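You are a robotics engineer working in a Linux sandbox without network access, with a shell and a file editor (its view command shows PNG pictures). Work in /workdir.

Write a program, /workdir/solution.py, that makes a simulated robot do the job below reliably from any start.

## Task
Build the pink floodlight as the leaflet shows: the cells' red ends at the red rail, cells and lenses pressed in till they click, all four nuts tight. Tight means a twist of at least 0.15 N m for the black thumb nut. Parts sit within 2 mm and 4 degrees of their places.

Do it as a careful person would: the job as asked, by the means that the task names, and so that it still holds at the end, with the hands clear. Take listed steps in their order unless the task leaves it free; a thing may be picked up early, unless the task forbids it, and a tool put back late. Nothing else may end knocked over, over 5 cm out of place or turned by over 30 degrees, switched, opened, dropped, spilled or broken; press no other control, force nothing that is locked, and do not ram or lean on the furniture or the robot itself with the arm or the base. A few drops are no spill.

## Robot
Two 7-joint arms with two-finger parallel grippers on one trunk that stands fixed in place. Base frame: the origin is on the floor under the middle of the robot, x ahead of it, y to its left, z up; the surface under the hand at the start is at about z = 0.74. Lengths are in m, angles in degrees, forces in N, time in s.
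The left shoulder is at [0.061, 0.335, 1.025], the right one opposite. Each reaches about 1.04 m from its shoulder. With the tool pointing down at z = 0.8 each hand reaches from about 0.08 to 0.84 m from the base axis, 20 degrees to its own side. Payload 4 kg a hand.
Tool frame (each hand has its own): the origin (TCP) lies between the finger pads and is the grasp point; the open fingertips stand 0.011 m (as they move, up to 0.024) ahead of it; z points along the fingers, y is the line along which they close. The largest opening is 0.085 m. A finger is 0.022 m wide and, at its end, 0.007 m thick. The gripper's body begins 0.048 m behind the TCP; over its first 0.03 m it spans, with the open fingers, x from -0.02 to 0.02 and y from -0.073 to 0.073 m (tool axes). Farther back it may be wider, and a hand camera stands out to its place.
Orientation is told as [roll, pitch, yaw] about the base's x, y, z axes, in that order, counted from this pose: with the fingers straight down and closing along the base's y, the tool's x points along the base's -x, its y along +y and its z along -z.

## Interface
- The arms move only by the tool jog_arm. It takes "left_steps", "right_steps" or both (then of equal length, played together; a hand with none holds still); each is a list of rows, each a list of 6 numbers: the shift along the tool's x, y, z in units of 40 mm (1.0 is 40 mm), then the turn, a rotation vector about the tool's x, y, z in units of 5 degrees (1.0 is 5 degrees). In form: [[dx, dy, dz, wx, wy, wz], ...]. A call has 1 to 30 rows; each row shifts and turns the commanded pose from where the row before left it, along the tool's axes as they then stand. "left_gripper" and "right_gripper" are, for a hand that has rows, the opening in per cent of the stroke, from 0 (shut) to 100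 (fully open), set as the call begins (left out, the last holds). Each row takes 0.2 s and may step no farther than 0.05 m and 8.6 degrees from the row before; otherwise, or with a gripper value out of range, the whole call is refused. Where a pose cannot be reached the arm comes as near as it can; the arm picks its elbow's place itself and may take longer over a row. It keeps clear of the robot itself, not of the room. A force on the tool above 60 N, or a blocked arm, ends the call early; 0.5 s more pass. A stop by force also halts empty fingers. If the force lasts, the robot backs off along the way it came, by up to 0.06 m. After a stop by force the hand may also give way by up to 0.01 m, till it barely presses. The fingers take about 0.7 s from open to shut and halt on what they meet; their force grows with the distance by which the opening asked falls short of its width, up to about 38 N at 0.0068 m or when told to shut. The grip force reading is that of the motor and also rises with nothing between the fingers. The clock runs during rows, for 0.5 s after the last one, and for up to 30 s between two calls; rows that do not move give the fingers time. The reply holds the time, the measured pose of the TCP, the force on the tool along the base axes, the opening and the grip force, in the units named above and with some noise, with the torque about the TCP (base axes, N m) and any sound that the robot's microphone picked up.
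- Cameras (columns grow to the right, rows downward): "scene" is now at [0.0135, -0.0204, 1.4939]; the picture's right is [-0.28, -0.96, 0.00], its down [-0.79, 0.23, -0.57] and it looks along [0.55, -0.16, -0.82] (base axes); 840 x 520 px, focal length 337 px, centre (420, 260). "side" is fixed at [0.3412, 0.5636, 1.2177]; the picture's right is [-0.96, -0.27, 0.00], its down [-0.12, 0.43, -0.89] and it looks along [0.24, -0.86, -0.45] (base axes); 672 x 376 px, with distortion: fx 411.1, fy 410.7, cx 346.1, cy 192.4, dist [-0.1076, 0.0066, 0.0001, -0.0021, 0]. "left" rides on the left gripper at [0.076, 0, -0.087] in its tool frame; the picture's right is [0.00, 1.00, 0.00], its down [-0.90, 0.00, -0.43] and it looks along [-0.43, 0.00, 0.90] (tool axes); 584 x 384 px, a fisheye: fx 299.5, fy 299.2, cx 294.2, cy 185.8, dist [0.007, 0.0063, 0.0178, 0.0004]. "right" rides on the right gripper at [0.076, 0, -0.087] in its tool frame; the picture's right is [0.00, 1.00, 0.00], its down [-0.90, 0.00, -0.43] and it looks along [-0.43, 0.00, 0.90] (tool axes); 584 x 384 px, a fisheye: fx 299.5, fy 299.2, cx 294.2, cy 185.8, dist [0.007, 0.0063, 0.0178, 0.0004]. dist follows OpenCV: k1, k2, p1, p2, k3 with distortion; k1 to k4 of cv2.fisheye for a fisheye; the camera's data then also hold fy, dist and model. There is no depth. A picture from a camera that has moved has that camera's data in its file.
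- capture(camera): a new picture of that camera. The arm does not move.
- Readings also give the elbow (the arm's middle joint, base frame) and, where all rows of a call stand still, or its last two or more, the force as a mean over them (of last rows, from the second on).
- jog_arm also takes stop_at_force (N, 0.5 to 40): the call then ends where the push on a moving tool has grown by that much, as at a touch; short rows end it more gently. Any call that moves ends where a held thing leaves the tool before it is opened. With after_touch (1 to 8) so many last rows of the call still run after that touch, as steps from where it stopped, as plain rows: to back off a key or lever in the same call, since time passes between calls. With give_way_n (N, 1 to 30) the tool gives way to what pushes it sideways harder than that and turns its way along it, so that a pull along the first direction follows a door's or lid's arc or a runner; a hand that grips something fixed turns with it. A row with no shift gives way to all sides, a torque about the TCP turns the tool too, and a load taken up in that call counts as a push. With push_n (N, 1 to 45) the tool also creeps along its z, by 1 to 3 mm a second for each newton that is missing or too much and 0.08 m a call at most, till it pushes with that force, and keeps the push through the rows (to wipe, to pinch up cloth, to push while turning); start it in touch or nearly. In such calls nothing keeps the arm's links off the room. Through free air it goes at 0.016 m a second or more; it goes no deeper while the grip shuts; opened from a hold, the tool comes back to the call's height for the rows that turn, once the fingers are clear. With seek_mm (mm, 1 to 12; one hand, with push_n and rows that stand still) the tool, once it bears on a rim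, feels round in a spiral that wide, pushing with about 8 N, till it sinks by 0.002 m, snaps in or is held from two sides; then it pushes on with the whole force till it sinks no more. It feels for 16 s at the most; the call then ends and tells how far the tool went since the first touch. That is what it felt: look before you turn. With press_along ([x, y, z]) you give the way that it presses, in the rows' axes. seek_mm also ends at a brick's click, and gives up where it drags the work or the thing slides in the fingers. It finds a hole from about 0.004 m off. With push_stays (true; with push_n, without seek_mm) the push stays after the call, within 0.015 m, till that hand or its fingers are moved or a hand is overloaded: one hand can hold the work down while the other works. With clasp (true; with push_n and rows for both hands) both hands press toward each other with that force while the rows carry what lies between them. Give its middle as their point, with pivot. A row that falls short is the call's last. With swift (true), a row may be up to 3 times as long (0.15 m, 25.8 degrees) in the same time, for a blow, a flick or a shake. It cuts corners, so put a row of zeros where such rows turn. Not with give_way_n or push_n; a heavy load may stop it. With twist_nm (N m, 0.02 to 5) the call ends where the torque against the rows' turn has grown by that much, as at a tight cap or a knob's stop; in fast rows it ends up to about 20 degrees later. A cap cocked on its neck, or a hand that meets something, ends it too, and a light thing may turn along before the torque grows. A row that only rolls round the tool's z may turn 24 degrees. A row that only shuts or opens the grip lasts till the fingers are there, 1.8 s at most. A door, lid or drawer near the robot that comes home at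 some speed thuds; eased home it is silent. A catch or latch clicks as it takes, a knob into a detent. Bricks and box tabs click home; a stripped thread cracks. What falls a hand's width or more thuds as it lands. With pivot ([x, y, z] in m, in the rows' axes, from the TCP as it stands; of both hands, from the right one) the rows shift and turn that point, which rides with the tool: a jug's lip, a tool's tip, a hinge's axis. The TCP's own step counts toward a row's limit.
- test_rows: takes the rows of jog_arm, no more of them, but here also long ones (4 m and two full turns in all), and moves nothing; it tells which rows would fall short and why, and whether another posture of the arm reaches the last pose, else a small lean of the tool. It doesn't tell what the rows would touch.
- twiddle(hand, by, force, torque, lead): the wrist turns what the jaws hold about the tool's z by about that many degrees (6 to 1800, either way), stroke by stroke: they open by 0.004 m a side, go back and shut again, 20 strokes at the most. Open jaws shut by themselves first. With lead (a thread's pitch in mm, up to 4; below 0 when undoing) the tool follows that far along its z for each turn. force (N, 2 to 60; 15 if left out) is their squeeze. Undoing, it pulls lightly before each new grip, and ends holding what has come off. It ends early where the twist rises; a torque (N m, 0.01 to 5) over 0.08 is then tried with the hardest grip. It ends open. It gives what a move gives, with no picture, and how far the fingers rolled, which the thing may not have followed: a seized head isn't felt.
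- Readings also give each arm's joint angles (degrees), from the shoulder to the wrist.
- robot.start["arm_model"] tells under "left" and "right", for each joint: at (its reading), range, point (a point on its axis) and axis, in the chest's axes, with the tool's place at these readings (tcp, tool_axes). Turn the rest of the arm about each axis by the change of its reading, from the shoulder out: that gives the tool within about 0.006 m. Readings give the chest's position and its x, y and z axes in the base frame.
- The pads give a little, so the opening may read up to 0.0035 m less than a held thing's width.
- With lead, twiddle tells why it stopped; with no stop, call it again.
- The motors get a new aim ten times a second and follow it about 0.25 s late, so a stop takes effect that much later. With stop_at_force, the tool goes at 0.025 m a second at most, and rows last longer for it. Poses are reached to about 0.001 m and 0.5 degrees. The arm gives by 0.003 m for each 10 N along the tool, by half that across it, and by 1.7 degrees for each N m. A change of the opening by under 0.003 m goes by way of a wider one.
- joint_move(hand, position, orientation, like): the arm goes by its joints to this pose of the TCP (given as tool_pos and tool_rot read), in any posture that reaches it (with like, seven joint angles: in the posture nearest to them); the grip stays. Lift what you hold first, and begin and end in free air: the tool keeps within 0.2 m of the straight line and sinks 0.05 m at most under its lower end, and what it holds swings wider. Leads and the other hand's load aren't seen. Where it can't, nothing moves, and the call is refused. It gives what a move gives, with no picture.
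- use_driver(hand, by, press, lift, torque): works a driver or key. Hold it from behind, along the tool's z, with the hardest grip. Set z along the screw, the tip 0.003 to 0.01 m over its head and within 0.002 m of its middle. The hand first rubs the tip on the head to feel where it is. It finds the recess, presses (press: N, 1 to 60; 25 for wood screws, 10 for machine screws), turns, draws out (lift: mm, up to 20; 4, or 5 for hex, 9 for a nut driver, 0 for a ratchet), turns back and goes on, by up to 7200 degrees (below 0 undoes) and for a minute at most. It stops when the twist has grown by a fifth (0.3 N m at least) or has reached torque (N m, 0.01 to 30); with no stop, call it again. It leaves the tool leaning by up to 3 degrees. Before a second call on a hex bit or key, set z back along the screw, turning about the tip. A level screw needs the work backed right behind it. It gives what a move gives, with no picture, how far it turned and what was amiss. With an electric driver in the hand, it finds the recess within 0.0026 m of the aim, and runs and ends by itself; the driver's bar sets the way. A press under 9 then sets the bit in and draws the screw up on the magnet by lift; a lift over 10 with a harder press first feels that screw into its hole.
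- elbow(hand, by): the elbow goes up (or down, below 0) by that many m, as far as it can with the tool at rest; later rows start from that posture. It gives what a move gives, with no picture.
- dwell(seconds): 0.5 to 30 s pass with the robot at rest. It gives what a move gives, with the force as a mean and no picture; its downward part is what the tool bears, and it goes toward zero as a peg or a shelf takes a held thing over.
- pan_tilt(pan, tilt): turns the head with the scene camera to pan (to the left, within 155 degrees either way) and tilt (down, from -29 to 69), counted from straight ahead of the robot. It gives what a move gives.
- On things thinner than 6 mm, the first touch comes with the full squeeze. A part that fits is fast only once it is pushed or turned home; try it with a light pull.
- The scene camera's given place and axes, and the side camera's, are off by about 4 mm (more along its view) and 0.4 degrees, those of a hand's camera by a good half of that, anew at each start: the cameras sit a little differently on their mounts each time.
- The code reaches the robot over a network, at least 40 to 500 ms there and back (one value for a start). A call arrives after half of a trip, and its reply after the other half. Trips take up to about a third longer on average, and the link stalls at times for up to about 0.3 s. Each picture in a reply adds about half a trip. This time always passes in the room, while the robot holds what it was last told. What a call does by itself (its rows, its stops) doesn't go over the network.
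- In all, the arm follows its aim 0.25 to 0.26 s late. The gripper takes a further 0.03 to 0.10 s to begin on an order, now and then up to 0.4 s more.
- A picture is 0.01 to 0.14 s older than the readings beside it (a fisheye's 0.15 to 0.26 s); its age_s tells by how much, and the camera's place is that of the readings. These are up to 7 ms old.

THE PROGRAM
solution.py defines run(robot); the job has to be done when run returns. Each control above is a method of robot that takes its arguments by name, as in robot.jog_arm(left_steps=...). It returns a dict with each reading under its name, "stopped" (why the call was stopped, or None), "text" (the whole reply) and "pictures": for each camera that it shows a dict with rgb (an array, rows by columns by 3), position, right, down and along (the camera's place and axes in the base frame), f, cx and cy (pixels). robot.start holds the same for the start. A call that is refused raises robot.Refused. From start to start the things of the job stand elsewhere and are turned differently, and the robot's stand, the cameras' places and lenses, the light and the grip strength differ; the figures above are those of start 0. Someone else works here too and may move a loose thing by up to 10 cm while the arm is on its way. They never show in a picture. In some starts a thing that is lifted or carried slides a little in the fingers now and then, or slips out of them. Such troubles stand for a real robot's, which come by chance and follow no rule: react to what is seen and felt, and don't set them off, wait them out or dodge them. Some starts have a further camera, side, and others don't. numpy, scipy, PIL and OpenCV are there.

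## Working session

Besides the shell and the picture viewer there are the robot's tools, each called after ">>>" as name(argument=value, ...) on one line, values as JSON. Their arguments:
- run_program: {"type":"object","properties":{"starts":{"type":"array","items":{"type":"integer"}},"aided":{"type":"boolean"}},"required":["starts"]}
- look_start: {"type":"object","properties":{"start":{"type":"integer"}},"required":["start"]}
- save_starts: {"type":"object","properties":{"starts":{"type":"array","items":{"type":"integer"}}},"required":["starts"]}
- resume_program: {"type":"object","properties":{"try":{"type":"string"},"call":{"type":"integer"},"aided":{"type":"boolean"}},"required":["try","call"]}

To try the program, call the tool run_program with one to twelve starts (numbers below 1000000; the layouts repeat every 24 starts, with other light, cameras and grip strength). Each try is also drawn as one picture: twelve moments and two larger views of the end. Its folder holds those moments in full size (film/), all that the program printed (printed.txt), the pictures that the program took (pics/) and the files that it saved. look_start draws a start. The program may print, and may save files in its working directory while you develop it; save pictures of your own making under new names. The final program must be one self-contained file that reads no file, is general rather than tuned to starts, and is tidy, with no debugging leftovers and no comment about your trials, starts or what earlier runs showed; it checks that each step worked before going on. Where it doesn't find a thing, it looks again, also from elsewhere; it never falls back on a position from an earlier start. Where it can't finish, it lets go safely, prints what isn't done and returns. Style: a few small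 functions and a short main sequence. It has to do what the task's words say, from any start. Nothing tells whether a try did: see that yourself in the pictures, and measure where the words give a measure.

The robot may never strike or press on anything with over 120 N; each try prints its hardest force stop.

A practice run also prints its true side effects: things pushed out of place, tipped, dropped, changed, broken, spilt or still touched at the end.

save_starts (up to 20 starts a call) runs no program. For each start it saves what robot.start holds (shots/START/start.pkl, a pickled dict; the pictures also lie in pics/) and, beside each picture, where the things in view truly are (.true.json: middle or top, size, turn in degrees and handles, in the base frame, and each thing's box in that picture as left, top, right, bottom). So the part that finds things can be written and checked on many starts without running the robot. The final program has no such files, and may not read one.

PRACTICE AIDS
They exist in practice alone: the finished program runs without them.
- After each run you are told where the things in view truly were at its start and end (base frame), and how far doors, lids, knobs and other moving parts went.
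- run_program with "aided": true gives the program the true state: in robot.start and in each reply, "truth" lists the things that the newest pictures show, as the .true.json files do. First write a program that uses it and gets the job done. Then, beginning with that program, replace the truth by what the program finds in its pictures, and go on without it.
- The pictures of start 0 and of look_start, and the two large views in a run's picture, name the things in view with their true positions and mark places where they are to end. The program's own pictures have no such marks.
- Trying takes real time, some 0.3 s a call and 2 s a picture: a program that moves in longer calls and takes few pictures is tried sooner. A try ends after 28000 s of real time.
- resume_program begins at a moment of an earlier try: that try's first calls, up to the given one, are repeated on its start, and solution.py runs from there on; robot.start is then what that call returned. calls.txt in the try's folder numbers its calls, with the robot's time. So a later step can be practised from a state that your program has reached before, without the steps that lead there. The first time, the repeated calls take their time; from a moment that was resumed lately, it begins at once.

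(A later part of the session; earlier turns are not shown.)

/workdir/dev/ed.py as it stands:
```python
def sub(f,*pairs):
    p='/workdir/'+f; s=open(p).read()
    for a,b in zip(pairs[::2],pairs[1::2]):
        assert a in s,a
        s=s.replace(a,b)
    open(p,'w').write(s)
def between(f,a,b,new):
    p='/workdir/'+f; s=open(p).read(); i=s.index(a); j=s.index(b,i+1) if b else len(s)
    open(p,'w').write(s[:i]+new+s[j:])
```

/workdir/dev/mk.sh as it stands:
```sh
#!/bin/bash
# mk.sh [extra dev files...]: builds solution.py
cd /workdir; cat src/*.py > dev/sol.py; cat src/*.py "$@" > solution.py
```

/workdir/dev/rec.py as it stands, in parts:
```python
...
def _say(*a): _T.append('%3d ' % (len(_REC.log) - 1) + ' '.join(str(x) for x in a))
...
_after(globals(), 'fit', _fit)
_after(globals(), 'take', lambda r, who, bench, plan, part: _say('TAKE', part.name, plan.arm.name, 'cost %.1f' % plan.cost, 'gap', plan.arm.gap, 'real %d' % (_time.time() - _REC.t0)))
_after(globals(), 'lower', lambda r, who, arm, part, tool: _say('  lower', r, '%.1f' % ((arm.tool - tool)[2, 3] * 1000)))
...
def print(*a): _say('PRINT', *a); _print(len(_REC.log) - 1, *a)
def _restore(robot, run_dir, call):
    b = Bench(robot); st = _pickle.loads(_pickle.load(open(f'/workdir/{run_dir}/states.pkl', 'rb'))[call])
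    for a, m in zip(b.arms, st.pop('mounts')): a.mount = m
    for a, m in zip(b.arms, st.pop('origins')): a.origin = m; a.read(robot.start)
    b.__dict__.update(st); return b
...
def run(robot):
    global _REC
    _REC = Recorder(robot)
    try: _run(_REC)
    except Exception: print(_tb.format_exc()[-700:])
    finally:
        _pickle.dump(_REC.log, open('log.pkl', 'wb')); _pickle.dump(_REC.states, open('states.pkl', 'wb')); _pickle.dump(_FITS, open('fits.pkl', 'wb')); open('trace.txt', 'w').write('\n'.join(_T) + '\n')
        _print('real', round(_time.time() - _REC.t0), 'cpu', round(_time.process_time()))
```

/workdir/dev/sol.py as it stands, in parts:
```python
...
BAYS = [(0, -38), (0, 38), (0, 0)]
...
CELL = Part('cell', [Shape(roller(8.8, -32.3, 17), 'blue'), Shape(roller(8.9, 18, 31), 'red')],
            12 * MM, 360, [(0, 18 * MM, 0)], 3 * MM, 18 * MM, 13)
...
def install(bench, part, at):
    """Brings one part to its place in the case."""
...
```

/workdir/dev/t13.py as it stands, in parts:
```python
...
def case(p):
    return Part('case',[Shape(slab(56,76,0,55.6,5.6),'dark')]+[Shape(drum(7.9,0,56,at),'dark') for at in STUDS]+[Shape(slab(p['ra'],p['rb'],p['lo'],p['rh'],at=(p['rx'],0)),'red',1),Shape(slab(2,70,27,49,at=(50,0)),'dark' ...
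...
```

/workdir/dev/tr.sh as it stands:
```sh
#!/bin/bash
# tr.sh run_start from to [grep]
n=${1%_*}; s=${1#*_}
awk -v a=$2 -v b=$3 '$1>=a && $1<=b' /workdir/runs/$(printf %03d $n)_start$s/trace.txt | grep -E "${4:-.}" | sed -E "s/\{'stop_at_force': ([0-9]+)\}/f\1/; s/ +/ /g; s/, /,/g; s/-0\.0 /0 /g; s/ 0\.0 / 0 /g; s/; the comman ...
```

>>> run_program(starts=[1,3,4,5,7,13,18,12], aided=true)

```text
start 1: the program ran to its end; ended at 89 s after 47 calls; force stops 0; side effects: wf cell is still touched; picture: runs/015_start1/film.png
truly, at the start (base frame, m): floodlight case middle [0.683, -0.052, 0.775], turned -90.0 degrees; lamp board middle [0.573, -0.309, 0.748], turned -83.0 degrees; pink filter middle [0.723, -0.277, 0.746], turned -90.0 degrees; front frame middle [0.701, 0.166, 0.751], turned -87.0 degrees; lithium cell middle [0.579, 0.334, 0.749], turned -139.0 degrees; lithium cell middle [0.495, 0.228, 0.749], turned 46.0 degrees; lithium cell middle [0.58, 0.147, 0.759], turned -102.0 degrees; lamp lens middle [0.453, 0.07, 0.749], turned -96.0 degrees; lamp lens middle [0.503, 0.034, 0.749], turned -70.0 degrees; lamp lens middle [0.48, -0.131, 0.749], turned 78.0 degrees; lamp lens middle [0.538, 0.072, 0.749], turned -168.0 degrees; lamp lens middle [0.513, -0.021, 0.749], turned -85.0 degrees; lamp lens middle [0.567, 0.025, 0.749], turned -72.0 degrees; black thumb nut middle [0.504, -0.087, 0.748], turned -86.0 degrees; black thumb nut middle [0.458, -0.063, 0.748], turned 45.0 degrees; black thumb nut middle [0.551, -0.1, 0.748], turned -90.0 degrees
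truly, at the end (base frame, m): floodlight case middle [0.683, -0.052, 0.775], turned -90.0 degrees; lamp board middle [0.573, -0.309, 0.748], turned -83.0 degrees; pink filter middle [0.723, -0.277, 0.746], turned -90.0 degrees; front frame middle [0.701, 0.166, 0.751], turned -87.0 degrees; lithium cell middle [0.579, 0.334, 0.749], turned -139.0 degrees; lithium cell middle [0.494, 0.227, 0.749], turned 45.0 degrees; lithium cell middle [0.58, 0.147, 0.759], turned -102.0 degrees; lamp lens middle [0.453, 0.07, 0.749], turned -96.0 degrees; lamp lens middle [0.503, 0.034, 0.749], turned -70.0 degrees; lamp lens middle [0.48, -0.131, 0.749], turned 78.0 degrees; lamp lens middle [0.538, 0.072, 0.749], turned -168.0 degrees; lamp lens middle [0.513, -0.021, 0.749], turned -85.0 degrees; lamp lens middle [0.567, 0.025, 0.749], turned -72.0 degrees; black thumb nut middle [0.504, -0.087, 0.748], turned -86.0 degrees; black thumb nut middle [0.458, -0.063, 0.748], turned 45.0 degrees; black thumb nut middle [0.551, -0.1, 0.748], turned -90.0 degrees
47  "solution.py", line 1067, in run
    try: _run(_REC)
         ~~~~^^^^^^
  File "solution.py", line 1005, in run
    install(bench, part, at)
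    ~~~~~~~^^^^^^^^^^^^^^^^^
  File "solution.py", line 910, in install
    plan, held = fetch(bench, part, goals)
                 ~~~~~^^^^^^^^^^^^^^^^^^^^
  File "solution.py", line 821, in fetch
    return plan, take(bench, plan, part, seen[1])
                 ~~~~^^^^^^^^^^^^^^^^^^^^^^^^^^^^
  File "solution.py", line 1044, in g
    r = f(*a, **k); note(r, _sys._getframe(1).f_code.co_name, *a, **k); return r
                    ~~~~^^^^^^^^^^^^^^^^^^^^^^^^^^^^^^^^^^^^^^^^^^^^^^
TypeError: <lambda>() takes 5 positional arguments but 6 were given

real 141 cpu 7

start 3: the program ran to its end; ended at 87 s after 45 calls; force stops 0; side effects: wf cell is still touched; picture: runs/015_start3/film.png
truly, at the start (base frame, m): floodlight case middle [0.719, -0.158, 0.775], turned -90.0 degrees; lamp board middle [0.572, -0.446, 0.748], turned 99.0 degrees; pink filter middle [0.769, -0.39, 0.746], turned 142.0 degrees; front frame middle [0.759, 0.067, 0.751], turned -90.0 degrees; lithium cell middle [0.517, 0.168, 0.749], turned 174.0 degrees; lithium cell middle [0.622, 0.149, 0.759], turned 110.0 degrees; lithium cell middle [0.606, 0.054, 0.755], turned 164.0 degrees; lamp lens middle [0.502, -0.203, 0.749], turned 40.0 degrees; lamp lens middle [0.51, -0.05, 0.749], turned 83.0 degrees; lamp lens middle [0.549, 0.006, 0.749], turned -73.0 degrees; lamp lens middle [0.625, -0.022, 0.749], turned -57.0 degrees; lamp lens middle [0.589, -0.062, 0.749], turned -61.0 degrees; lamp lens middle [0.55, -0.147, 0.749], turned -53.0 degrees; black thumb nut middle [0.55, -0.271, 0.748], turned -151.0 degrees; black thumb nut middle [0.515, -0.337, 0.748], turned 97.0 degrees; black thumb nut middle [0.585, -0.217, 0.748], turned -99.0 degrees
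truly, at the end (base frame, m): floodlight case middle [0.719, -0.158, 0.775], turned -90.0 degrees; lamp board middle [0.572, -0.446, 0.748], turned 99.0 degrees; pink filter middle [0.769, -0.39, 0.746], turned 142.0 degrees; front frame middle [0.759, 0.067, 0.751], turned -90.0 degrees; lithium cell middle [0.517, 0.168, 0.749], turned 174.0 degrees; lithium cell middle [0.622, 0.149, 0.759], turned 110.0 degrees; lithium cell middle [0.606, 0.054, 0.755], turned 164.0 degrees; lamp lens middle [0.502, -0.203, 0.749], turned 40.0 degrees; lamp lens middle [0.51, -0.05, 0.749], turned 83.0 degrees; lamp lens middle [0.549, 0.006, 0.749], turned -73.0 degrees; lamp lens middle [0.625, -0.022, 0.749], turned -57.0 degrees; lamp lens middle [0.589, -0.062, 0.749], turned -61.0 degrees; lamp lens middle [0.55, -0.147, 0.749], turned -53.0 degrees; black thumb nut middle [0.55, -0.271, 0.748], turned -151.0 degrees; black thumb nut middle [0.515, -0.337, 0.748], turned 97.0 degrees; black thumb nut middle [0.585, -0.217, 0.748], turned -99.0 degrees
45  "solution.py", line 1067, in run
    try: _run(_REC)
         ~~~~^^^^^^
  File "solution.py", line 1005, in run
    install(bench, part, at)
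    ~~~~~~~^^^^^^^^^^^^^^^^^
  File "solution.py", line 910, in install
    plan, held = fetch(bench, part, goals)
                 ~~~~~^^^^^^^^^^^^^^^^^^^^
  File "solution.py", line 821, in fetch
    return plan, take(bench, plan, part, seen[1])
                 ~~~~^^^^^^^^^^^^^^^^^^^^^^^^^^^^
  File "solution.py", line 1044, in g
    r = f(*a, **k); note(r, _sys._getframe(1).f_code.co_name, *a, **k); return r
                    ~~~~^^^^^^^^^^^^^^^^^^^^^^^^^^^^^^^^^^^^^^^^^^^^^^
TypeError: <lambda>() takes 5 positional arguments but 6 were given

real 149 cpu 7

start 4: the program ran to its end; ended at 91 s after 47 calls; force stops 0; side effects: wf cell is still touched; picture: runs/015_start4/film.png
truly, at the start (base frame, m): floodlight case middle [0.754, 0.019, 0.775], turned -90.0 degrees; lamp board middle [0.616, -0.322, 0.748], turned 116.0 degrees; pink filter middle [0.794, -0.206, 0.746], turned -90.0 degrees; front frame middle [0.781, 0.237, 0.751], turned -84.0 degrees; lithium cell middle [0.562, 0.338, 0.749], turned -126.0 degrees; lithium cell middle [0.543, 0.244, 0.749], turned -176.0 degrees; lithium cell middle [0.656, 0.272, 0.759], turned -70.0 degrees; lamp lens middle [0.521, 0.187, 0.749], turned 126.0 degrees; lamp lens middle [0.56, 0.154, 0.749], turned 144.0 degrees; lamp lens middle [0.586, -0.13, 0.749], turned -58.0 degrees; lamp lens middle [0.632, 0.184, 0.749], turned -90.0 degrees; lamp lens middle [0.667, 0.137, 0.749], turned -151.0 degrees; lamp lens middle [0.628, -0.014, 0.749], turned -66.0 degrees; black thumb nut middle [0.554, -0.053, 0.748], turned -33.0 degrees; black thumb nut middle [0.665, -0.107, 0.748], turned 145.0 degrees; black thumb nut middle [0.578, 0.083, 0.748], turned -52.0 degrees
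truly, at the end (base frame, m): floodlight case middle [0.754, 0.019, 0.775], turned -90.0 degrees; lamp board middle [0.616, -0.322, 0.748], turned 116.0 degrees; pink filter middle [0.794, -0.206, 0.746], turned -90.0 degrees; front frame middle [0.781, 0.237, 0.751], turned -84.0 degrees; lithium cell middle [0.562, 0.338, 0.749], turned -126.0 degrees; lithium cell middle [0.544, 0.244, 0.749], turned -176.0 degrees; lithium cell middle [0.656, 0.272, 0.759], turned -70.0 degrees; lamp lens middle [0.521, 0.187, 0.749], turned 126.0 degrees; lamp lens middle [0.56, 0.154, 0.749], turned 144.0 degrees; lamp lens middle [0.586, -0.13, 0.749], turned -58.0 degrees; lamp lens middle [0.632, 0.184, 0.749], turned -90.0 degrees; lamp lens middle [0.667, 0.137, 0.749], turned -151.0 degrees; lamp lens middle [0.628, -0.014, 0.749], turned -66.0 degrees; black thumb nut middle [0.554, -0.053, 0.748], turned -33.0 degrees; black thumb nut middle [0.665, -0.107, 0.748], turned 145.0 degrees; black thumb nut middle [0.578, 0.083, 0.748], turned -52.0 degrees
47  "solution.py", line 1067, in run
    try: _run(_REC)
         ~~~~^^^^^^
  File "solution.py", line 1005, in run
    install(bench, part, at)
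    ~~~~~~~^^^^^^^^^^^^^^^^^
  File "solution.py", line 910, in install
    plan, held = fetch(bench, part, goals)
                 ~~~~~^^^^^^^^^^^^^^^^^^^^
  File "solution.py", line 821, in fetch
    return plan, take(bench, plan, part, seen[1])
                 ~~~~^^^^^^^^^^^^^^^^^^^^^^^^^^^^
  File "solution.py", line 1044, in g
    r = f(*a, **k); note(r, _sys._getframe(1).f_code.co_name, *a, **k); return r
                    ~~~~^^^^^^^^^^^^^^^^^^^^^^^^^^^^^^^^^^^^^^^^^^^^^^
TypeError: <lambda>() takes 5 positional arguments but 6 were given

real 140 cpu 7

start 5: the program ran to its end; ended at 89 s after 47 calls; force stops 0; side effects: wf cell is still touched; picture: runs/015_start5/film.png
truly, at the start (base frame, m): floodlight case middle [0.754, -0.123, 0.775], turned -90.0 degrees; lamp board middle [0.649, -0.348, 0.748], turned -90.0 degrees; pink filter middle [0.794, -0.348, 0.746], turned -90.0 degrees; front frame middle [0.794, 0.102, 0.751], turned -90.0 degrees; lithium cell middle [0.568, 0.185, 0.749], turned -1.0 degrees; lithium cell middle [0.648, 0.14, 0.759], turned 84.0 degrees; lithium cell middle [0.565, 0.092, 0.749], turned -29.0 degrees; lamp lens middle [0.53, 0.01, 0.749], turned 65.0 degrees; lamp lens middle [0.521, -0.086, 0.749], turned 10.0 degrees; lamp lens middle [0.57, -0.035, 0.749], turned -97.0 degrees; lamp lens middle [0.666, -0.005, 0.749], turned -68.0 degrees; lamp lens middle [0.622, -0.058, 0.749], turned -90.0 degrees; lamp lens middle [0.648, -0.13, 0.749], turned -62.0 degrees; black thumb nut middle [0.553, -0.17, 0.748], turned -97.0 degrees; black thumb nut middle [0.527, -0.229, 0.748], turned -99.0 degrees; black thumb nut middle [0.622, -0.171, 0.748], turned -90.0 degrees
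truly, at the end (base frame, m): floodlight case middle [0.754, -0.123, 0.775], turned -90.0 degrees; lamp board middle [0.649, -0.348, 0.748], turned -90.0 degrees; pink filter middle [0.794, -0.348, 0.746], turned -90.0 degrees; front frame middle [0.794, 0.102, 0.751], turned -90.0 degrees; lithium cell middle [0.568, 0.185, 0.749], turned -1.0 degrees; lithium cell middle [0.648, 0.14, 0.759], turned 84.0 degrees; lithium cell middle [0.565, 0.092, 0.749], turned -29.0 degrees; lamp lens middle [0.53, 0.01, 0.749], turned 65.0 degrees; lamp lens middle [0.521, -0.086, 0.749], turned 10.0 degrees; lamp lens middle [0.57, -0.035, 0.749], turned -97.0 degrees; lamp lens middle [0.666, -0.005, 0.749], turned -68.0 degrees; lamp lens middle [0.622, -0.058, 0.749], turned -90.0 degrees; lamp lens middle [0.648, -0.13, 0.749], turned -62.0 degrees; black thumb nut middle [0.553, -0.17, 0.748], turned -97.0 degrees; black thumb nut middle [0.527, -0.229, 0.748], turned -99.0 degrees; black thumb nut middle [0.622, -0.171, 0.748], turned -90.0 degrees
47  "solution.py", line 1067, in run
    try: _run(_REC)
         ~~~~^^^^^^
  File "solution.py", line 1005, in run
    install(bench, part, at)
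    ~~~~~~~^^^^^^^^^^^^^^^^^
  File "solution.py", line 910, in install
    plan, held = fetch(bench, part, goals)
                 ~~~~~^^^^^^^^^^^^^^^^^^^^
  File "solution.py", line 821, in fetch
    return plan, take(bench, plan, part, seen[1])
                 ~~~~^^^^^^^^^^^^^^^^^^^^^^^^^^^^
  File "solution.py", line 1044, in g
    r = f(*a, **k); note(r, _sys._getframe(1).f_code.co_name, *a, **k); return r
                    ~~~~^^^^^^^^^^^^^^^^^^^^^^^^^^^^^^^^^^^^^^^^^^^^^^
TypeError: <lambda>() takes 5 positional arguments but 6 were given

real 141 cpu 8

start 7: the program ran to its end; ended at 90 s after 47 calls; force stops 0; side effects: wf cell is still touched; picture: runs/015_start7/film.png
truly, at the start (base frame, m): floodlight case middle [0.683, -0.052, 0.775], turned -90.0 degrees; lamp board middle [0.546, -0.37, 0.748], turned 24.0 degrees; pink filter middle [0.723, -0.277, 0.746], turned -90.0 degrees; front frame middle [0.727, 0.168, 0.751], turned -85.0 degrees; lithium cell middle [0.566, 0.283, 0.755], turned -159.0 degrees; lithium cell middle [0.483, 0.233, 0.749], turned 43.0 degrees; lithium cell middle [0.579, 0.16, 0.759], turned -83.0 degrees; lamp lens middle [0.5, 0.081, 0.749], turned -158.0 degrees; lamp lens middle [0.448, 0.054, 0.749], turned -45.0 degrees; lamp lens middle [0.47, 0.014, 0.749], turned 10.0 degrees; lamp lens middle [0.586, 0.043, 0.749], turned 110.0 degrees; lamp lens middle [0.526, -0.009, 0.749], turned -92.0 degrees; lamp lens middle [0.606, -0.089, 0.749], turned -99.0 degrees; black thumb nut middle [0.488, -0.046, 0.748], turned -45.0 degrees; black thumb nut middle [0.471, -0.186, 0.748], turned 134.0 degrees; black thumb nut middle [0.608, -0.195, 0.748], turned -94.0 degrees
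truly, at the end (base frame, m): floodlight case middle [0.683, -0.052, 0.775], turned -90.0 degrees; lamp board middle [0.546, -0.37, 0.748], turned 24.0 degrees; pink filter middle [0.723, -0.277, 0.746], turned -90.0 degrees; front frame middle [0.727, 0.168, 0.751], turned -85.0 degrees; lithium cell middle [0.566, 0.283, 0.755], turned -159.0 degrees; lithium cell middle [0.482, 0.232, 0.749], turned 43.0 degrees; lithium cell middle [0.579, 0.16, 0.759], turned -83.0 degrees; lamp lens middle [0.5, 0.081, 0.749], turned -158.0 degrees; lamp lens middle [0.448, 0.054, 0.749], turned -45.0 degrees; lamp lens middle [0.47, 0.014, 0.749], turned 10.0 degrees; lamp lens middle [0.586, 0.043, 0.749], turned 110.0 degrees; lamp lens middle [0.526, -0.009, 0.749], turned -92.0 degrees; lamp lens middle [0.606, -0.089, 0.749], turned -99.0 degrees; black thumb nut middle [0.488, -0.046, 0.748], turned -45.0 degrees; black thumb nut middle [0.471, -0.186, 0.748], turned 134.0 degrees; black thumb nut middle [0.608, -0.195, 0.748], turned -94.0 degrees
47  "solution.py", line 1067, in run
    try: _run(_REC)
         ~~~~^^^^^^
  File "solution.py", line 1005, in run
    install(bench, part, at)
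    ~~~~~~~^^^^^^^^^^^^^^^^^
  File "solution.py", line 910, in install
    plan, held = fetch(bench, part, goals)
                 ~~~~~^^^^^^^^^^^^^^^^^^^^
  File "solution.py", line 821, in fetch
    return plan, take(bench, plan, part, seen[1])
                 ~~~~^^^^^^^^^^^^^^^^^^^^^^^^^^^^
  File "solution.py", line 1044, in g
    r = f(*a, **k); note(r, _sys._getframe(1).f_code.co_name, *a, **k); return r
                    ~~~~^^^^^^^^^^^^^^^^^^^^^^^^^^^^^^^^^^^^^^^^^^^^^^
TypeError: <lambda>() takes 5 positional arguments but 6 were given

real 148 cpu 7

start 13: the program ran to its end; ended at 92 s after 47 calls; force stops 0; side effects: wf cell is still touched; picture: runs/015_start13/film.png
truly, at the start (base frame, m): floodlight case middle [0.683, -0.052, 0.775], turned -90.0 degrees; lamp board middle [0.532, -0.33, 0.748], turned -42.0 degrees; pink filter middle [0.71, -0.291, 0.746], turned -89.0 degrees; front frame middle [0.723, 0.173, 0.751], turned -90.0 degrees; lithium cell middle [0.59, 0.245, 0.759], turned -87.0 degrees; lithium cell middle [0.522, 0.308, 0.749], turned -34.0 degrees; lithium cell middle [0.499, 0.145, 0.749], turned 23.0 degrees; lamp lens middle [0.498, 0.047, 0.749], turned 28.0 degrees; lamp lens middle [0.461, -0.008, 0.749], turned 95.0 degrees; lamp lens middle [0.483, -0.06, 0.749], turned -104.0 degrees; lamp lens middle [0.6, 0.062, 0.749], turned 125.0 degrees; lamp lens middle [0.549, 0.089, 0.749], turned -120.0 degrees; lamp lens middle [0.611, 0.005, 0.749], turned -59.0 degrees; black thumb nut middle [0.45, -0.106, 0.748], turned -132.0 degrees; black thumb nut middle [0.611, -0.192, 0.748], turned 162.0 degrees; black thumb nut middle [0.528, -0.111, 0.748], turned -88.0 degrees
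truly, at the end (base frame, m): floodlight case middle [0.683, -0.052, 0.775], turned -90.0 degrees; lamp board middle [0.532, -0.33, 0.748], turned -42.0 degrees; pink filter middle [0.71, -0.291, 0.746], turned -89.0 degrees; front frame middle [0.723, 0.173, 0.751], turned -90.0 degrees; lithium cell middle [0.59, 0.245, 0.759], turned -87.0 degrees; lithium cell middle [0.522, 0.308, 0.749], turned -34.0 degrees; lithium cell middle [0.499, 0.145, 0.749], turned 23.0 degrees; lamp lens middle [0.498, 0.047, 0.749], turned 28.0 degrees; lamp lens middle [0.461, -0.008, 0.749], turned 95.0 degrees; lamp lens middle [0.483, -0.06, 0.749], turned -104.0 degrees; lamp lens middle [0.6, 0.062, 0.749], turned 125.0 degrees; lamp lens middle [0.549, 0.089, 0.749], turned -120.0 degrees; lamp lens middle [0.611, 0.005, 0.749], turned -59.0 degrees; black thumb nut middle [0.45, -0.106, 0.748], turned -132.0 degrees; black thumb nut middle [0.611, -0.192, 0.748], turned 162.0 degrees; black thumb nut middle [0.528, -0.111, 0.748], turned -88.0 degrees
47  "solution.py", line 1067, in run
    try: _run(_REC)
         ~~~~^^^^^^
  File "solution.py", line 1005, in run
    install(bench, part, at)
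    ~~~~~~~^^^^^^^^^^^^^^^^^
  File "solution.py", line 910, in install
    plan, held = fetch(bench, part, goals)
                 ~~~~~^^^^^^^^^^^^^^^^^^^^
  File "solution.py", line 821, in fetch
    return plan, take(bench, plan, part, seen[1])
                 ~~~~^^^^^^^^^^^^^^^^^^^^^^^^^^^^
  File "solution.py", line 1044, in g
    r = f(*a, **k); note(r, _sys._getframe(1).f_code.co_name, *a, **k); return r
                    ~~~~^^^^^^^^^^^^^^^^^^^^^^^^^^^^^^^^^^^^^^^^^^^^^^
TypeError: <lambda>() takes 5 positional arguments but 6 were given

real 154 cpu 7

start 18: the program ran to its end; ended at 90 s after 47 calls; force stops 0; side effects: wf cell is still touched; picture: runs/015_start18/film.png
truly, at the start (base frame, m): floodlight case middle [0.719, -0.158, 0.775], turned -90.0 degrees; lamp board middle [0.546, -0.436, 0.748], turned 60.0 degrees; pink filter middle [0.759, -0.383, 0.746], turned -90.0 degrees; front frame middle [0.759, 0.067, 0.751], turned -90.0 degrees; lithium cell middle [0.598, 0.19, 0.754], turned 0.0 degrees; lithium cell middle [0.611, 0.098, 0.759], turned 93.0 degrees; lithium cell middle [0.555, 0.032, 0.749], turned 15.0 degrees; lamp lens middle [0.556, -0.056, 0.749], turned -144.0 degrees; lamp lens middle [0.505, -0.044, 0.749], turned -120.0 degrees; lamp lens middle [0.543, -0.178, 0.749], turned -77.0 degrees; lamp lens middle [0.606, -0.039, 0.749], turned 15.0 degrees; lamp lens middle [0.511, -0.143, 0.749], turned -15.0 degrees; lamp lens middle [0.612, -0.271, 0.749], turned -86.0 degrees; black thumb nut middle [0.517, -0.248, 0.748], turned -76.0 degrees; black thumb nut middle [0.499, -0.34, 0.748], turned 5.0 degrees; black thumb nut middle [0.582, -0.207, 0.748], turned -116.0 degrees
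truly, at the end (base frame, m): floodlight case middle [0.719, -0.158, 0.775], turned -90.0 degrees; lamp board middle [0.546, -0.436, 0.748], turned 60.0 degrees; pink filter middle [0.759, -0.383, 0.746], turned -90.0 degrees; front frame middle [0.759, 0.067, 0.751], turned -90.0 degrees; lithium cell middle [0.598, 0.19, 0.754], turned 0.0 degrees; lithium cell middle [0.611, 0.098, 0.759], turned 94.0 degrees; lithium cell middle [0.555, 0.032, 0.749], turned 15.0 degrees; lamp lens middle [0.556, -0.056, 0.749], turned -144.0 degrees; lamp lens middle [0.505, -0.044, 0.749], turned -120.0 degrees; lamp lens middle [0.543, -0.178, 0.749], turned -77.0 degrees; lamp lens middle [0.606, -0.039, 0.749], turned 15.0 degrees; lamp lens middle [0.511, -0.143, 0.749], turned -15.0 degrees; lamp lens middle [0.612, -0.271, 0.749], turned -86.0 degrees; black thumb nut middle [0.517, -0.248, 0.748], turned -76.0 degrees; black thumb nut middle [0.499, -0.34, 0.748], turned 5.0 degrees; black thumb nut middle [0.582, -0.207, 0.748], turned -116.0 degrees
47  "solution.py", line 1067, in run
    try: _run(_REC)
         ~~~~^^^^^^
  File "solution.py", line 1005, in run
    install(bench, part, at)
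    ~~~~~~~^^^^^^^^^^^^^^^^^
  File "solution.py", line 910, in install
    plan, held = fetch(bench, part, goals)
                 ~~~~~^^^^^^^^^^^^^^^^^^^^
  File "solution.py", line 821, in fetch
    return plan, take(bench, plan, part, seen[1])
                 ~~~~^^^^^^^^^^^^^^^^^^^^^^^^^^^^
  File "solution.py", line 1044, in g
    r = f(*a, **k); note(r, _sys._getframe(1).f_code.co_name, *a, **k); return r
                    ~~~~^^^^^^^^^^^^^^^^^^^^^^^^^^^^^^^^^^^^^^^^^^^^^^
TypeError: <lambda>() takes 5 positional arguments but 6 were given

real 141 cpu 7

start 12: the program ran to its end; ended at 97 s after 47 calls; force stops 0; side effects: wf cell is still touched; picture: runs/015_start12/film.png
truly, at the start (base frame, m): floodlight case middle [0.754, -0.193, 0.775], turned -90.0 degrees; lamp board middle [0.644, -0.431, 0.748], turned -75.0 degrees; pink filter middle [0.795, -0.419, 0.746], turned -95.0 degrees; front frame middle [0.794, 0.032, 0.751], turned -90.0 degrees; lithium cell middle [0.57, 0.163, 0.749], turned -52.0 degrees; lithium cell middle [0.553, -0.003, 0.749], turned 55.0 degrees; lithium cell middle [0.67, -0.045, 0.749], turned 56.0 degrees; lamp lens middle [0.504, -0.098, 0.749], turned -94.0 degrees; lamp lens middle [0.56, -0.083, 0.749], turned -162.0 degrees; lamp lens middle [0.564, -0.175, 0.749], turned -81.0 degrees; lamp lens middle [0.622, -0.059, 0.749], turned 117.0 degrees; lamp lens middle [0.59, -0.124, 0.749], turned -80.0 degrees; lamp lens middle [0.658, -0.104, 0.749], turned -95.0 degrees; black thumb nut middle [0.539, -0.214, 0.748], turned -111.0 degrees; black thumb nut middle [0.554, -0.319, 0.748], turned 21.0 degrees; black thumb nut middle [0.603, -0.256, 0.748], turned -101.0 degrees
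truly, at the end (base frame, m): floodlight case middle [0.754, -0.193, 0.775], turned -90.0 degrees; lamp board middle [0.644, -0.431, 0.748], turned -75.0 degrees; pink filter middle [0.795, -0.419, 0.746], turned -95.0 degrees; front frame middle [0.794, 0.032, 0.751], turned -90.0 degrees; lithium cell middle [0.57, 0.163, 0.749], turned -52.0 degrees; lithium cell middle [0.553, -0.003, 0.749], turned 55.0 degrees; lithium cell middle [0.67, -0.045, 0.749], turned 56.0 degrees; lamp lens middle [0.504, -0.098, 0.749], turned -94.0 degrees; lamp lens middle [0.56, -0.083, 0.749], turned -162.0 degrees; lamp lens middle [0.564, -0.175, 0.749], turned -81.0 degrees; lamp lens middle [0.622, -0.059, 0.749], turned 117.0 degrees; lamp lens middle [0.59, -0.124, 0.749], turned -80.0 degrees; lamp lens middle [0.658, -0.104, 0.749], turned -95.0 degrees; black thumb nut middle [0.539, -0.214, 0.748], turned -111.0 degrees; black thumb nut middle [0.554, -0.319, 0.748], turned 21.0 degrees; black thumb nut middle [0.603, -0.256, 0.748], turned -101.0 degrees
47  "solution.py", line 1067, in run
    try: _run(_REC)
         ~~~~^^^^^^
  File "solution.py", line 1005, in run
    install(bench, part, at)
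    ~~~~~~~^^^^^^^^^^^^^^^^^
  File "solution.py", line 910, in install
    plan, held = fetch(bench, part, goals)
                 ~~~~~^^^^^^^^^^^^^^^^^^^^
  File "solution.py", line 821, in fetch
    return plan, take(bench, plan, part, seen[1])
                 ~~~~^^^^^^^^^^^^^^^^^^^^^^^^^^^^
  File "solution.py", line 1044, in g
    r = f(*a, **k); note(r, _sys._getframe(1).f_code.co_name, *a, **k); return r
                    ~~~~^^^^^^^^^^^^^^^^^^^^^^^^^^^^^^^^^^^^^^^^^^^^^^
TypeError: <lambda>() takes 5 positional arguments but 6 were given

real 153 cpu 8
```

```bash
cd /workdir/dev && python - <<'E'
from ed import *
sub('dev/rec.py',"        r = f(*a, **k); note(r, _sys._getframe(1).f_code.co_name, *a, **k); return r",
"""        r = f(*a, **k); who = _sys._getframe(1).f_code.co_name
        if who == 'measure': who = _sys._getframe(2).f_code.co_name
        try: note(r, who, *a, **k)
        except Exception as e: _say('HOOK', repr(e))
        return r""",
"lambda r, who, bench, plan, part:","lambda r, who, bench, plan, part, *a:",
"print(_tb.format_exc()[-700:])","_say(_tb.format_exc()); print('CRASH', _tb.format_exc().strip().split('\\n')[-1][:150])")
E
cd ..; cat > dev/x1.py <<'E'


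def run(robot):
    bench = _restore(robot, 'runs/015_start7', 36)
    bench.middle = bench.case[:3, 3] - (0.1, 0, 0)
    install(bench, CELL, BAYS[0])
E
dev/mk.sh dev/x1.py dev/rec.py; sed -n 33,40p runs/015_start7/calls.txt | cut -c1-120; for s in 3 7 18; do dev/tr.sh 15_$s 29 47 'fit' | cut -c1-150; done
```

```text
33 68.5 s jog_arm
34 68.7 s capture
35 72.5 s joint_move
36 72.7 s capture
37 79.8 s jog_arm
38 79.9 s capture
39 81.7 s jog_arm
40 81.8 s capture
 32 fit measure case 718.6 -157.6 740.0 | 0 0 0 q 0.77 d [1.8 1.6 0. ] TRUE 719 -158 740 y0 t0
 34 fit track case 718.2 -157.8 740.0 | 0 0 0.1 q 0.74 d [-0.4 -0.2 0. ] TRUE 719 -158 740 y0 t0
 38 fit measure cell 518.8 172.3 735.7 | 0 -4.7 -97.1 q 0.87 d [ 1.6 3.1 -4.3] TRUE 517 168 740 y-96 t0
 38 fit measure cell 519.5 203.0 743.5 | -0.3 -10.2 87.5 q 0.44 d [-1.1 0.4 3.5] TRUE 517 168 740 y-96 t0
 40 fit measure cell 516.9 170.7 736.0 | 0 -2.7 -95.9 q 0.97 d [-0.3 3.3 -4. ] TRUE 517 168 740 y-96 t0
 40 fit measure cell 516.8 168.4 741.0 | 0 -1.0 -95.9 q 0.86 d [-0.1 -2.3 4.9] TRUE 517 168 740 y-96 t0
 42 fit measure cell 516.5 167.8 741.8 | 0 -1.1 -95.9 q 0.79 d [-0.3 -0.6 0.8] TRUE 517 168 740 y-96 t0
 32 fit measure case 683.3 -51.8 740.0 | 0 0 0 q 0.87 d [ 5.5 -0.6 0. ] TRUE 683 -52 740 y0 t0
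 34 fit track case 683.2 -51.8 740.0 | 0 0 0 q 0.84 d [-0.1 0. 0. ] TRUE 683 -52 740 y0 t0
 38 fit measure cell 483.1 232.4 739.8 | 0 -0.3 133.1 q 0.93 d [ 0.9 -1. -0.2] TRUE 483 233 740 y133 t0
 38 fit measure cell 494.9 219.9 739.6 | 0 -1.3 -47.4 q 0.47 d [-2.4 3.2 -0.4] TRUE 483 233 740 y133 t0
 40 fit measure cell 483.4 231.9 738.3 | 0 -1.7 133.0 q 0.89 d [ 0.2 -0.7 -1.7] TRUE 483 233 740 y133 t0
 40 fit measure cell 494.9 219.6 740.0 | 0 -1.1 -46.9 q 0.47 d [-1.7 2.1 -0. ] TRUE 483 233 740 y133 t0
 40 fit measure cell 483.0 232.4 740.0 | 0 -0.2 133.0 q 0.90 d [-0.4 0.5 1.7] TRUE 483 233 740 y133 t0
 42 fit measure cell 482.1 232.7 740.8 | 0 -0.8 133.1 q 0.83 d [-0.9 0.4 0.7] TRUE 483 233 740 y133 t0
 32 fit measure case 719.0 -158.1 740.0 | 0 0 0 q 0.89 d [5.2 1. 0. ] TRUE 719 -158 740 y0 t0
 32 fit measure case 730.5 -95.3 740.0 | 0 0 -14.5 q 0.12 d [-1.3 3.9 0. ] TRUE 719 -158 740 y0 t0
 34 fit track case 718.5 -157.7 740.1 | 0 0 0 q 0.77 d [-0.5 0.5 0. ] TRUE 719 -158 740 y0 t0
 38 fit measure cell 616.3 102.0 741.2 | 0 -2.7 -175.6 q 0.87 d [ 3.4 -0.4 1.2] TRUE 611 98 750 y-177 t0
 38 fit measure cell 632.6 102.1 743.4 | 0 -1.7 2.8 q 0.46 d [-5.4 -0.2 3.4] TRUE 611 98 750 y-177 t0
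 40 fit measure cell 616.6 99.0 740.3 | 0.1 -2.4 -176.7 q 0.85 d [3.5 0.3 0.3] TRUE 611 98 750 y-177 t0
 40 fit measure cell 611.5 98.8 749.3 | 0.1 -0.5 -176.5 q 0.74 d [-5.1 -0.3 9. ] TRUE 611 98 750 y-177 t0
 42 fit measure cell 611.2 98.5 750.0 | 0.1 -0.7 -176.5 q 0.79 d [-0.2 -0.2 0.7] TRUE 611 98 750 y-177 t0
```

```bash
cd /workdir && sed -i "s/start7', 36/start7', 35/" dev/x1.py && dev/mk.sh dev/x1.py dev/rec.py
```

```text
(no output)
```

>>> resume_program(try="runs/015_start7", call=35, aided=true)

```text
start 7: the program ran to its end; ended at 109 s after 25 calls; force stops 0; side effects: none; picture: runs/016_start7/film.png
truly, at the start (base frame, m): floodlight case middle [0.683, -0.052, 0.775], turned -90.0 degrees; lamp board middle [0.546, -0.37, 0.748], turned 24.0 degrees; pink filter middle [0.723, -0.277, 0.746], turned -90.0 degrees; front frame middle [0.727, 0.168, 0.751], turned -85.0 degrees; lithium cell middle [0.566, 0.283, 0.755], turned -159.0 degrees; lithium cell middle [0.483, 0.233, 0.749], turned 43.0 degrees; lithium cell middle [0.579, 0.16, 0.759], turned -83.0 degrees; lamp lens middle [0.5, 0.081, 0.749], turned -158.0 degrees; lamp lens middle [0.448, 0.054, 0.749], turned -45.0 degrees; lamp lens middle [0.47, 0.014, 0.749], turned 10.0 degrees; lamp lens middle [0.586, 0.043, 0.749], turned 110.0 degrees; lamp lens middle [0.526, -0.009, 0.749], turned -92.0 degrees; lamp lens middle [0.606, -0.089, 0.749], turned -99.0 degrees; black thumb nut middle [0.488, -0.046, 0.748], turned -45.0 degrees; black thumb nut middle [0.471, -0.186, 0.748], turned 134.0 degrees; black thumb nut middle [0.608, -0.195, 0.748], turned -94.0 degrees
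truly, at the end (base frame, m): floodlight case middle [0.683, -0.052, 0.775], turned -90.0 degrees; lamp board middle [0.546, -0.37, 0.748], turned 24.0 degrees; pink filter middle [0.723, -0.277, 0.746], turned -90.0 degrees; front frame middle [0.727, 0.168, 0.751], turned -85.0 degrees; lithium cell middle [0.566, 0.283, 0.755], turned -159.0 degrees; lithium cell middle [0.683, -0.09, 0.757], turned -90.0 degrees; lithium cell middle [0.579, 0.16, 0.759], turned -83.0 degrees; lamp lens middle [0.5, 0.081, 0.749], turned -158.0 degrees; lamp lens middle [0.448, 0.054, 0.749], turned -45.0 degrees; lamp lens middle [0.47, 0.014, 0.749], turned 10.0 degrees; lamp lens middle [0.586, 0.043, 0.749], turned 110.0 degrees; lamp lens middle [0.526, -0.009, 0.749], turned -92.0 degrees; lamp lens middle [0.606, -0.089, 0.749], turned -99.0 degrees; black thumb nut middle [0.488, -0.046, 0.748], turned -45.0 degrees; black thumb nut middle [0.471, -0.186, 0.748], turned 134.0 degrees; black thumb nut middle [0.608, -0.195, 0.748], turned -94.0 degrees
real 67 cpu 4
```

```bash
cd /workdir && dev/tr.sh 16_7 0 100 | cut -c1-170; dev/mk.sh dev/rec.py
```

```text
 5 fit examine cell 482.9 232.7 740.5 | 0 -0.3 133.1 q 0.91 d [-0.9 1. 2.6] TRUE 483 233 740 y133 t0
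 7 fit take cell 482.5 232.9 740.9 | 0 -0.8 133.0 q 0.90 d [-0.5 0.2 0.3] TRUE 483 233 740 y133 t0
 11 jog r t 88.8 f5 [0.4817,0.2322,0.7672] [0.3,4.0,-46.6] F [-0.1,0.6,-0.4] M -0.03 g 0.0295 
 12 TAKE cell right cost 1.2 gap 0.0178 real 25
 14 fit regard cell 682.2 -91.9 836.9 | -6.2 0.1 0 q 0.98 d [ 1.6 -0.2 0. ] TRUE 681 -91 834 y0 t7
 14 fit regard cell 677.5 -92.4 833.0 | -6.2 -3.2 0.4 q 0.74 d [-3.1 -0.6 -3.8] TRUE 681 -91 834 y0 t7
 14 fit track case 682.9 -51.6 740.0 | 0 0.0 -0.1 q 0.90 d [-0.3 0.1 0. ] TRUE 683 -52 740 y0 t0
 16 fit regard cell 683.8 -90.4 767.4 | -6.3 0.2 0 q 0.98 d [-0.4 0.1 0. ] TRUE 683 -90 764 y0 t7
 16 fit regard cell 683.4 -90.5 766.7 | -6.3 1.1 -0.1 q 1.00 d [-0.7 -0. -0.6] TRUE 683 -90 764 y0 t7
 16 fit track case 682.7 -52.1 739.9 | 0 0 0.2 q 0.85 d [-0.2 -0.4 -0.1] TRUE 683 -52 740 y0 t0
 20 jog r t 102.4 f4 [0.6819,-0.0877,0.7821] [6.2,2.9,-179.2] F [-0.6,-0.4,-0.5] M -0.04 g 0.0178 STOP
 21 jog r t 104.9 f13 [0.6832,-0.0873,0.7758] [6.2,3.2,-179.3] F [-0.2,-0.5,0.7] M -0.04 g 0.0178 STOP heard: snap
 21 lower True 1.6
 25 fit track case 683.0 -52.2 740.0 | 0 0 -0.1 q 0.75 d [ 0.3 -0.1 0. ] TRUE 683 -52 740 y0 t0
 25 fit confirm cell 682.9 -89.8 748.0 | 0 0 0.5 q 1.00 d [-0. 0.4 0. ] TRUE 683 -90 747 y0 t6
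```

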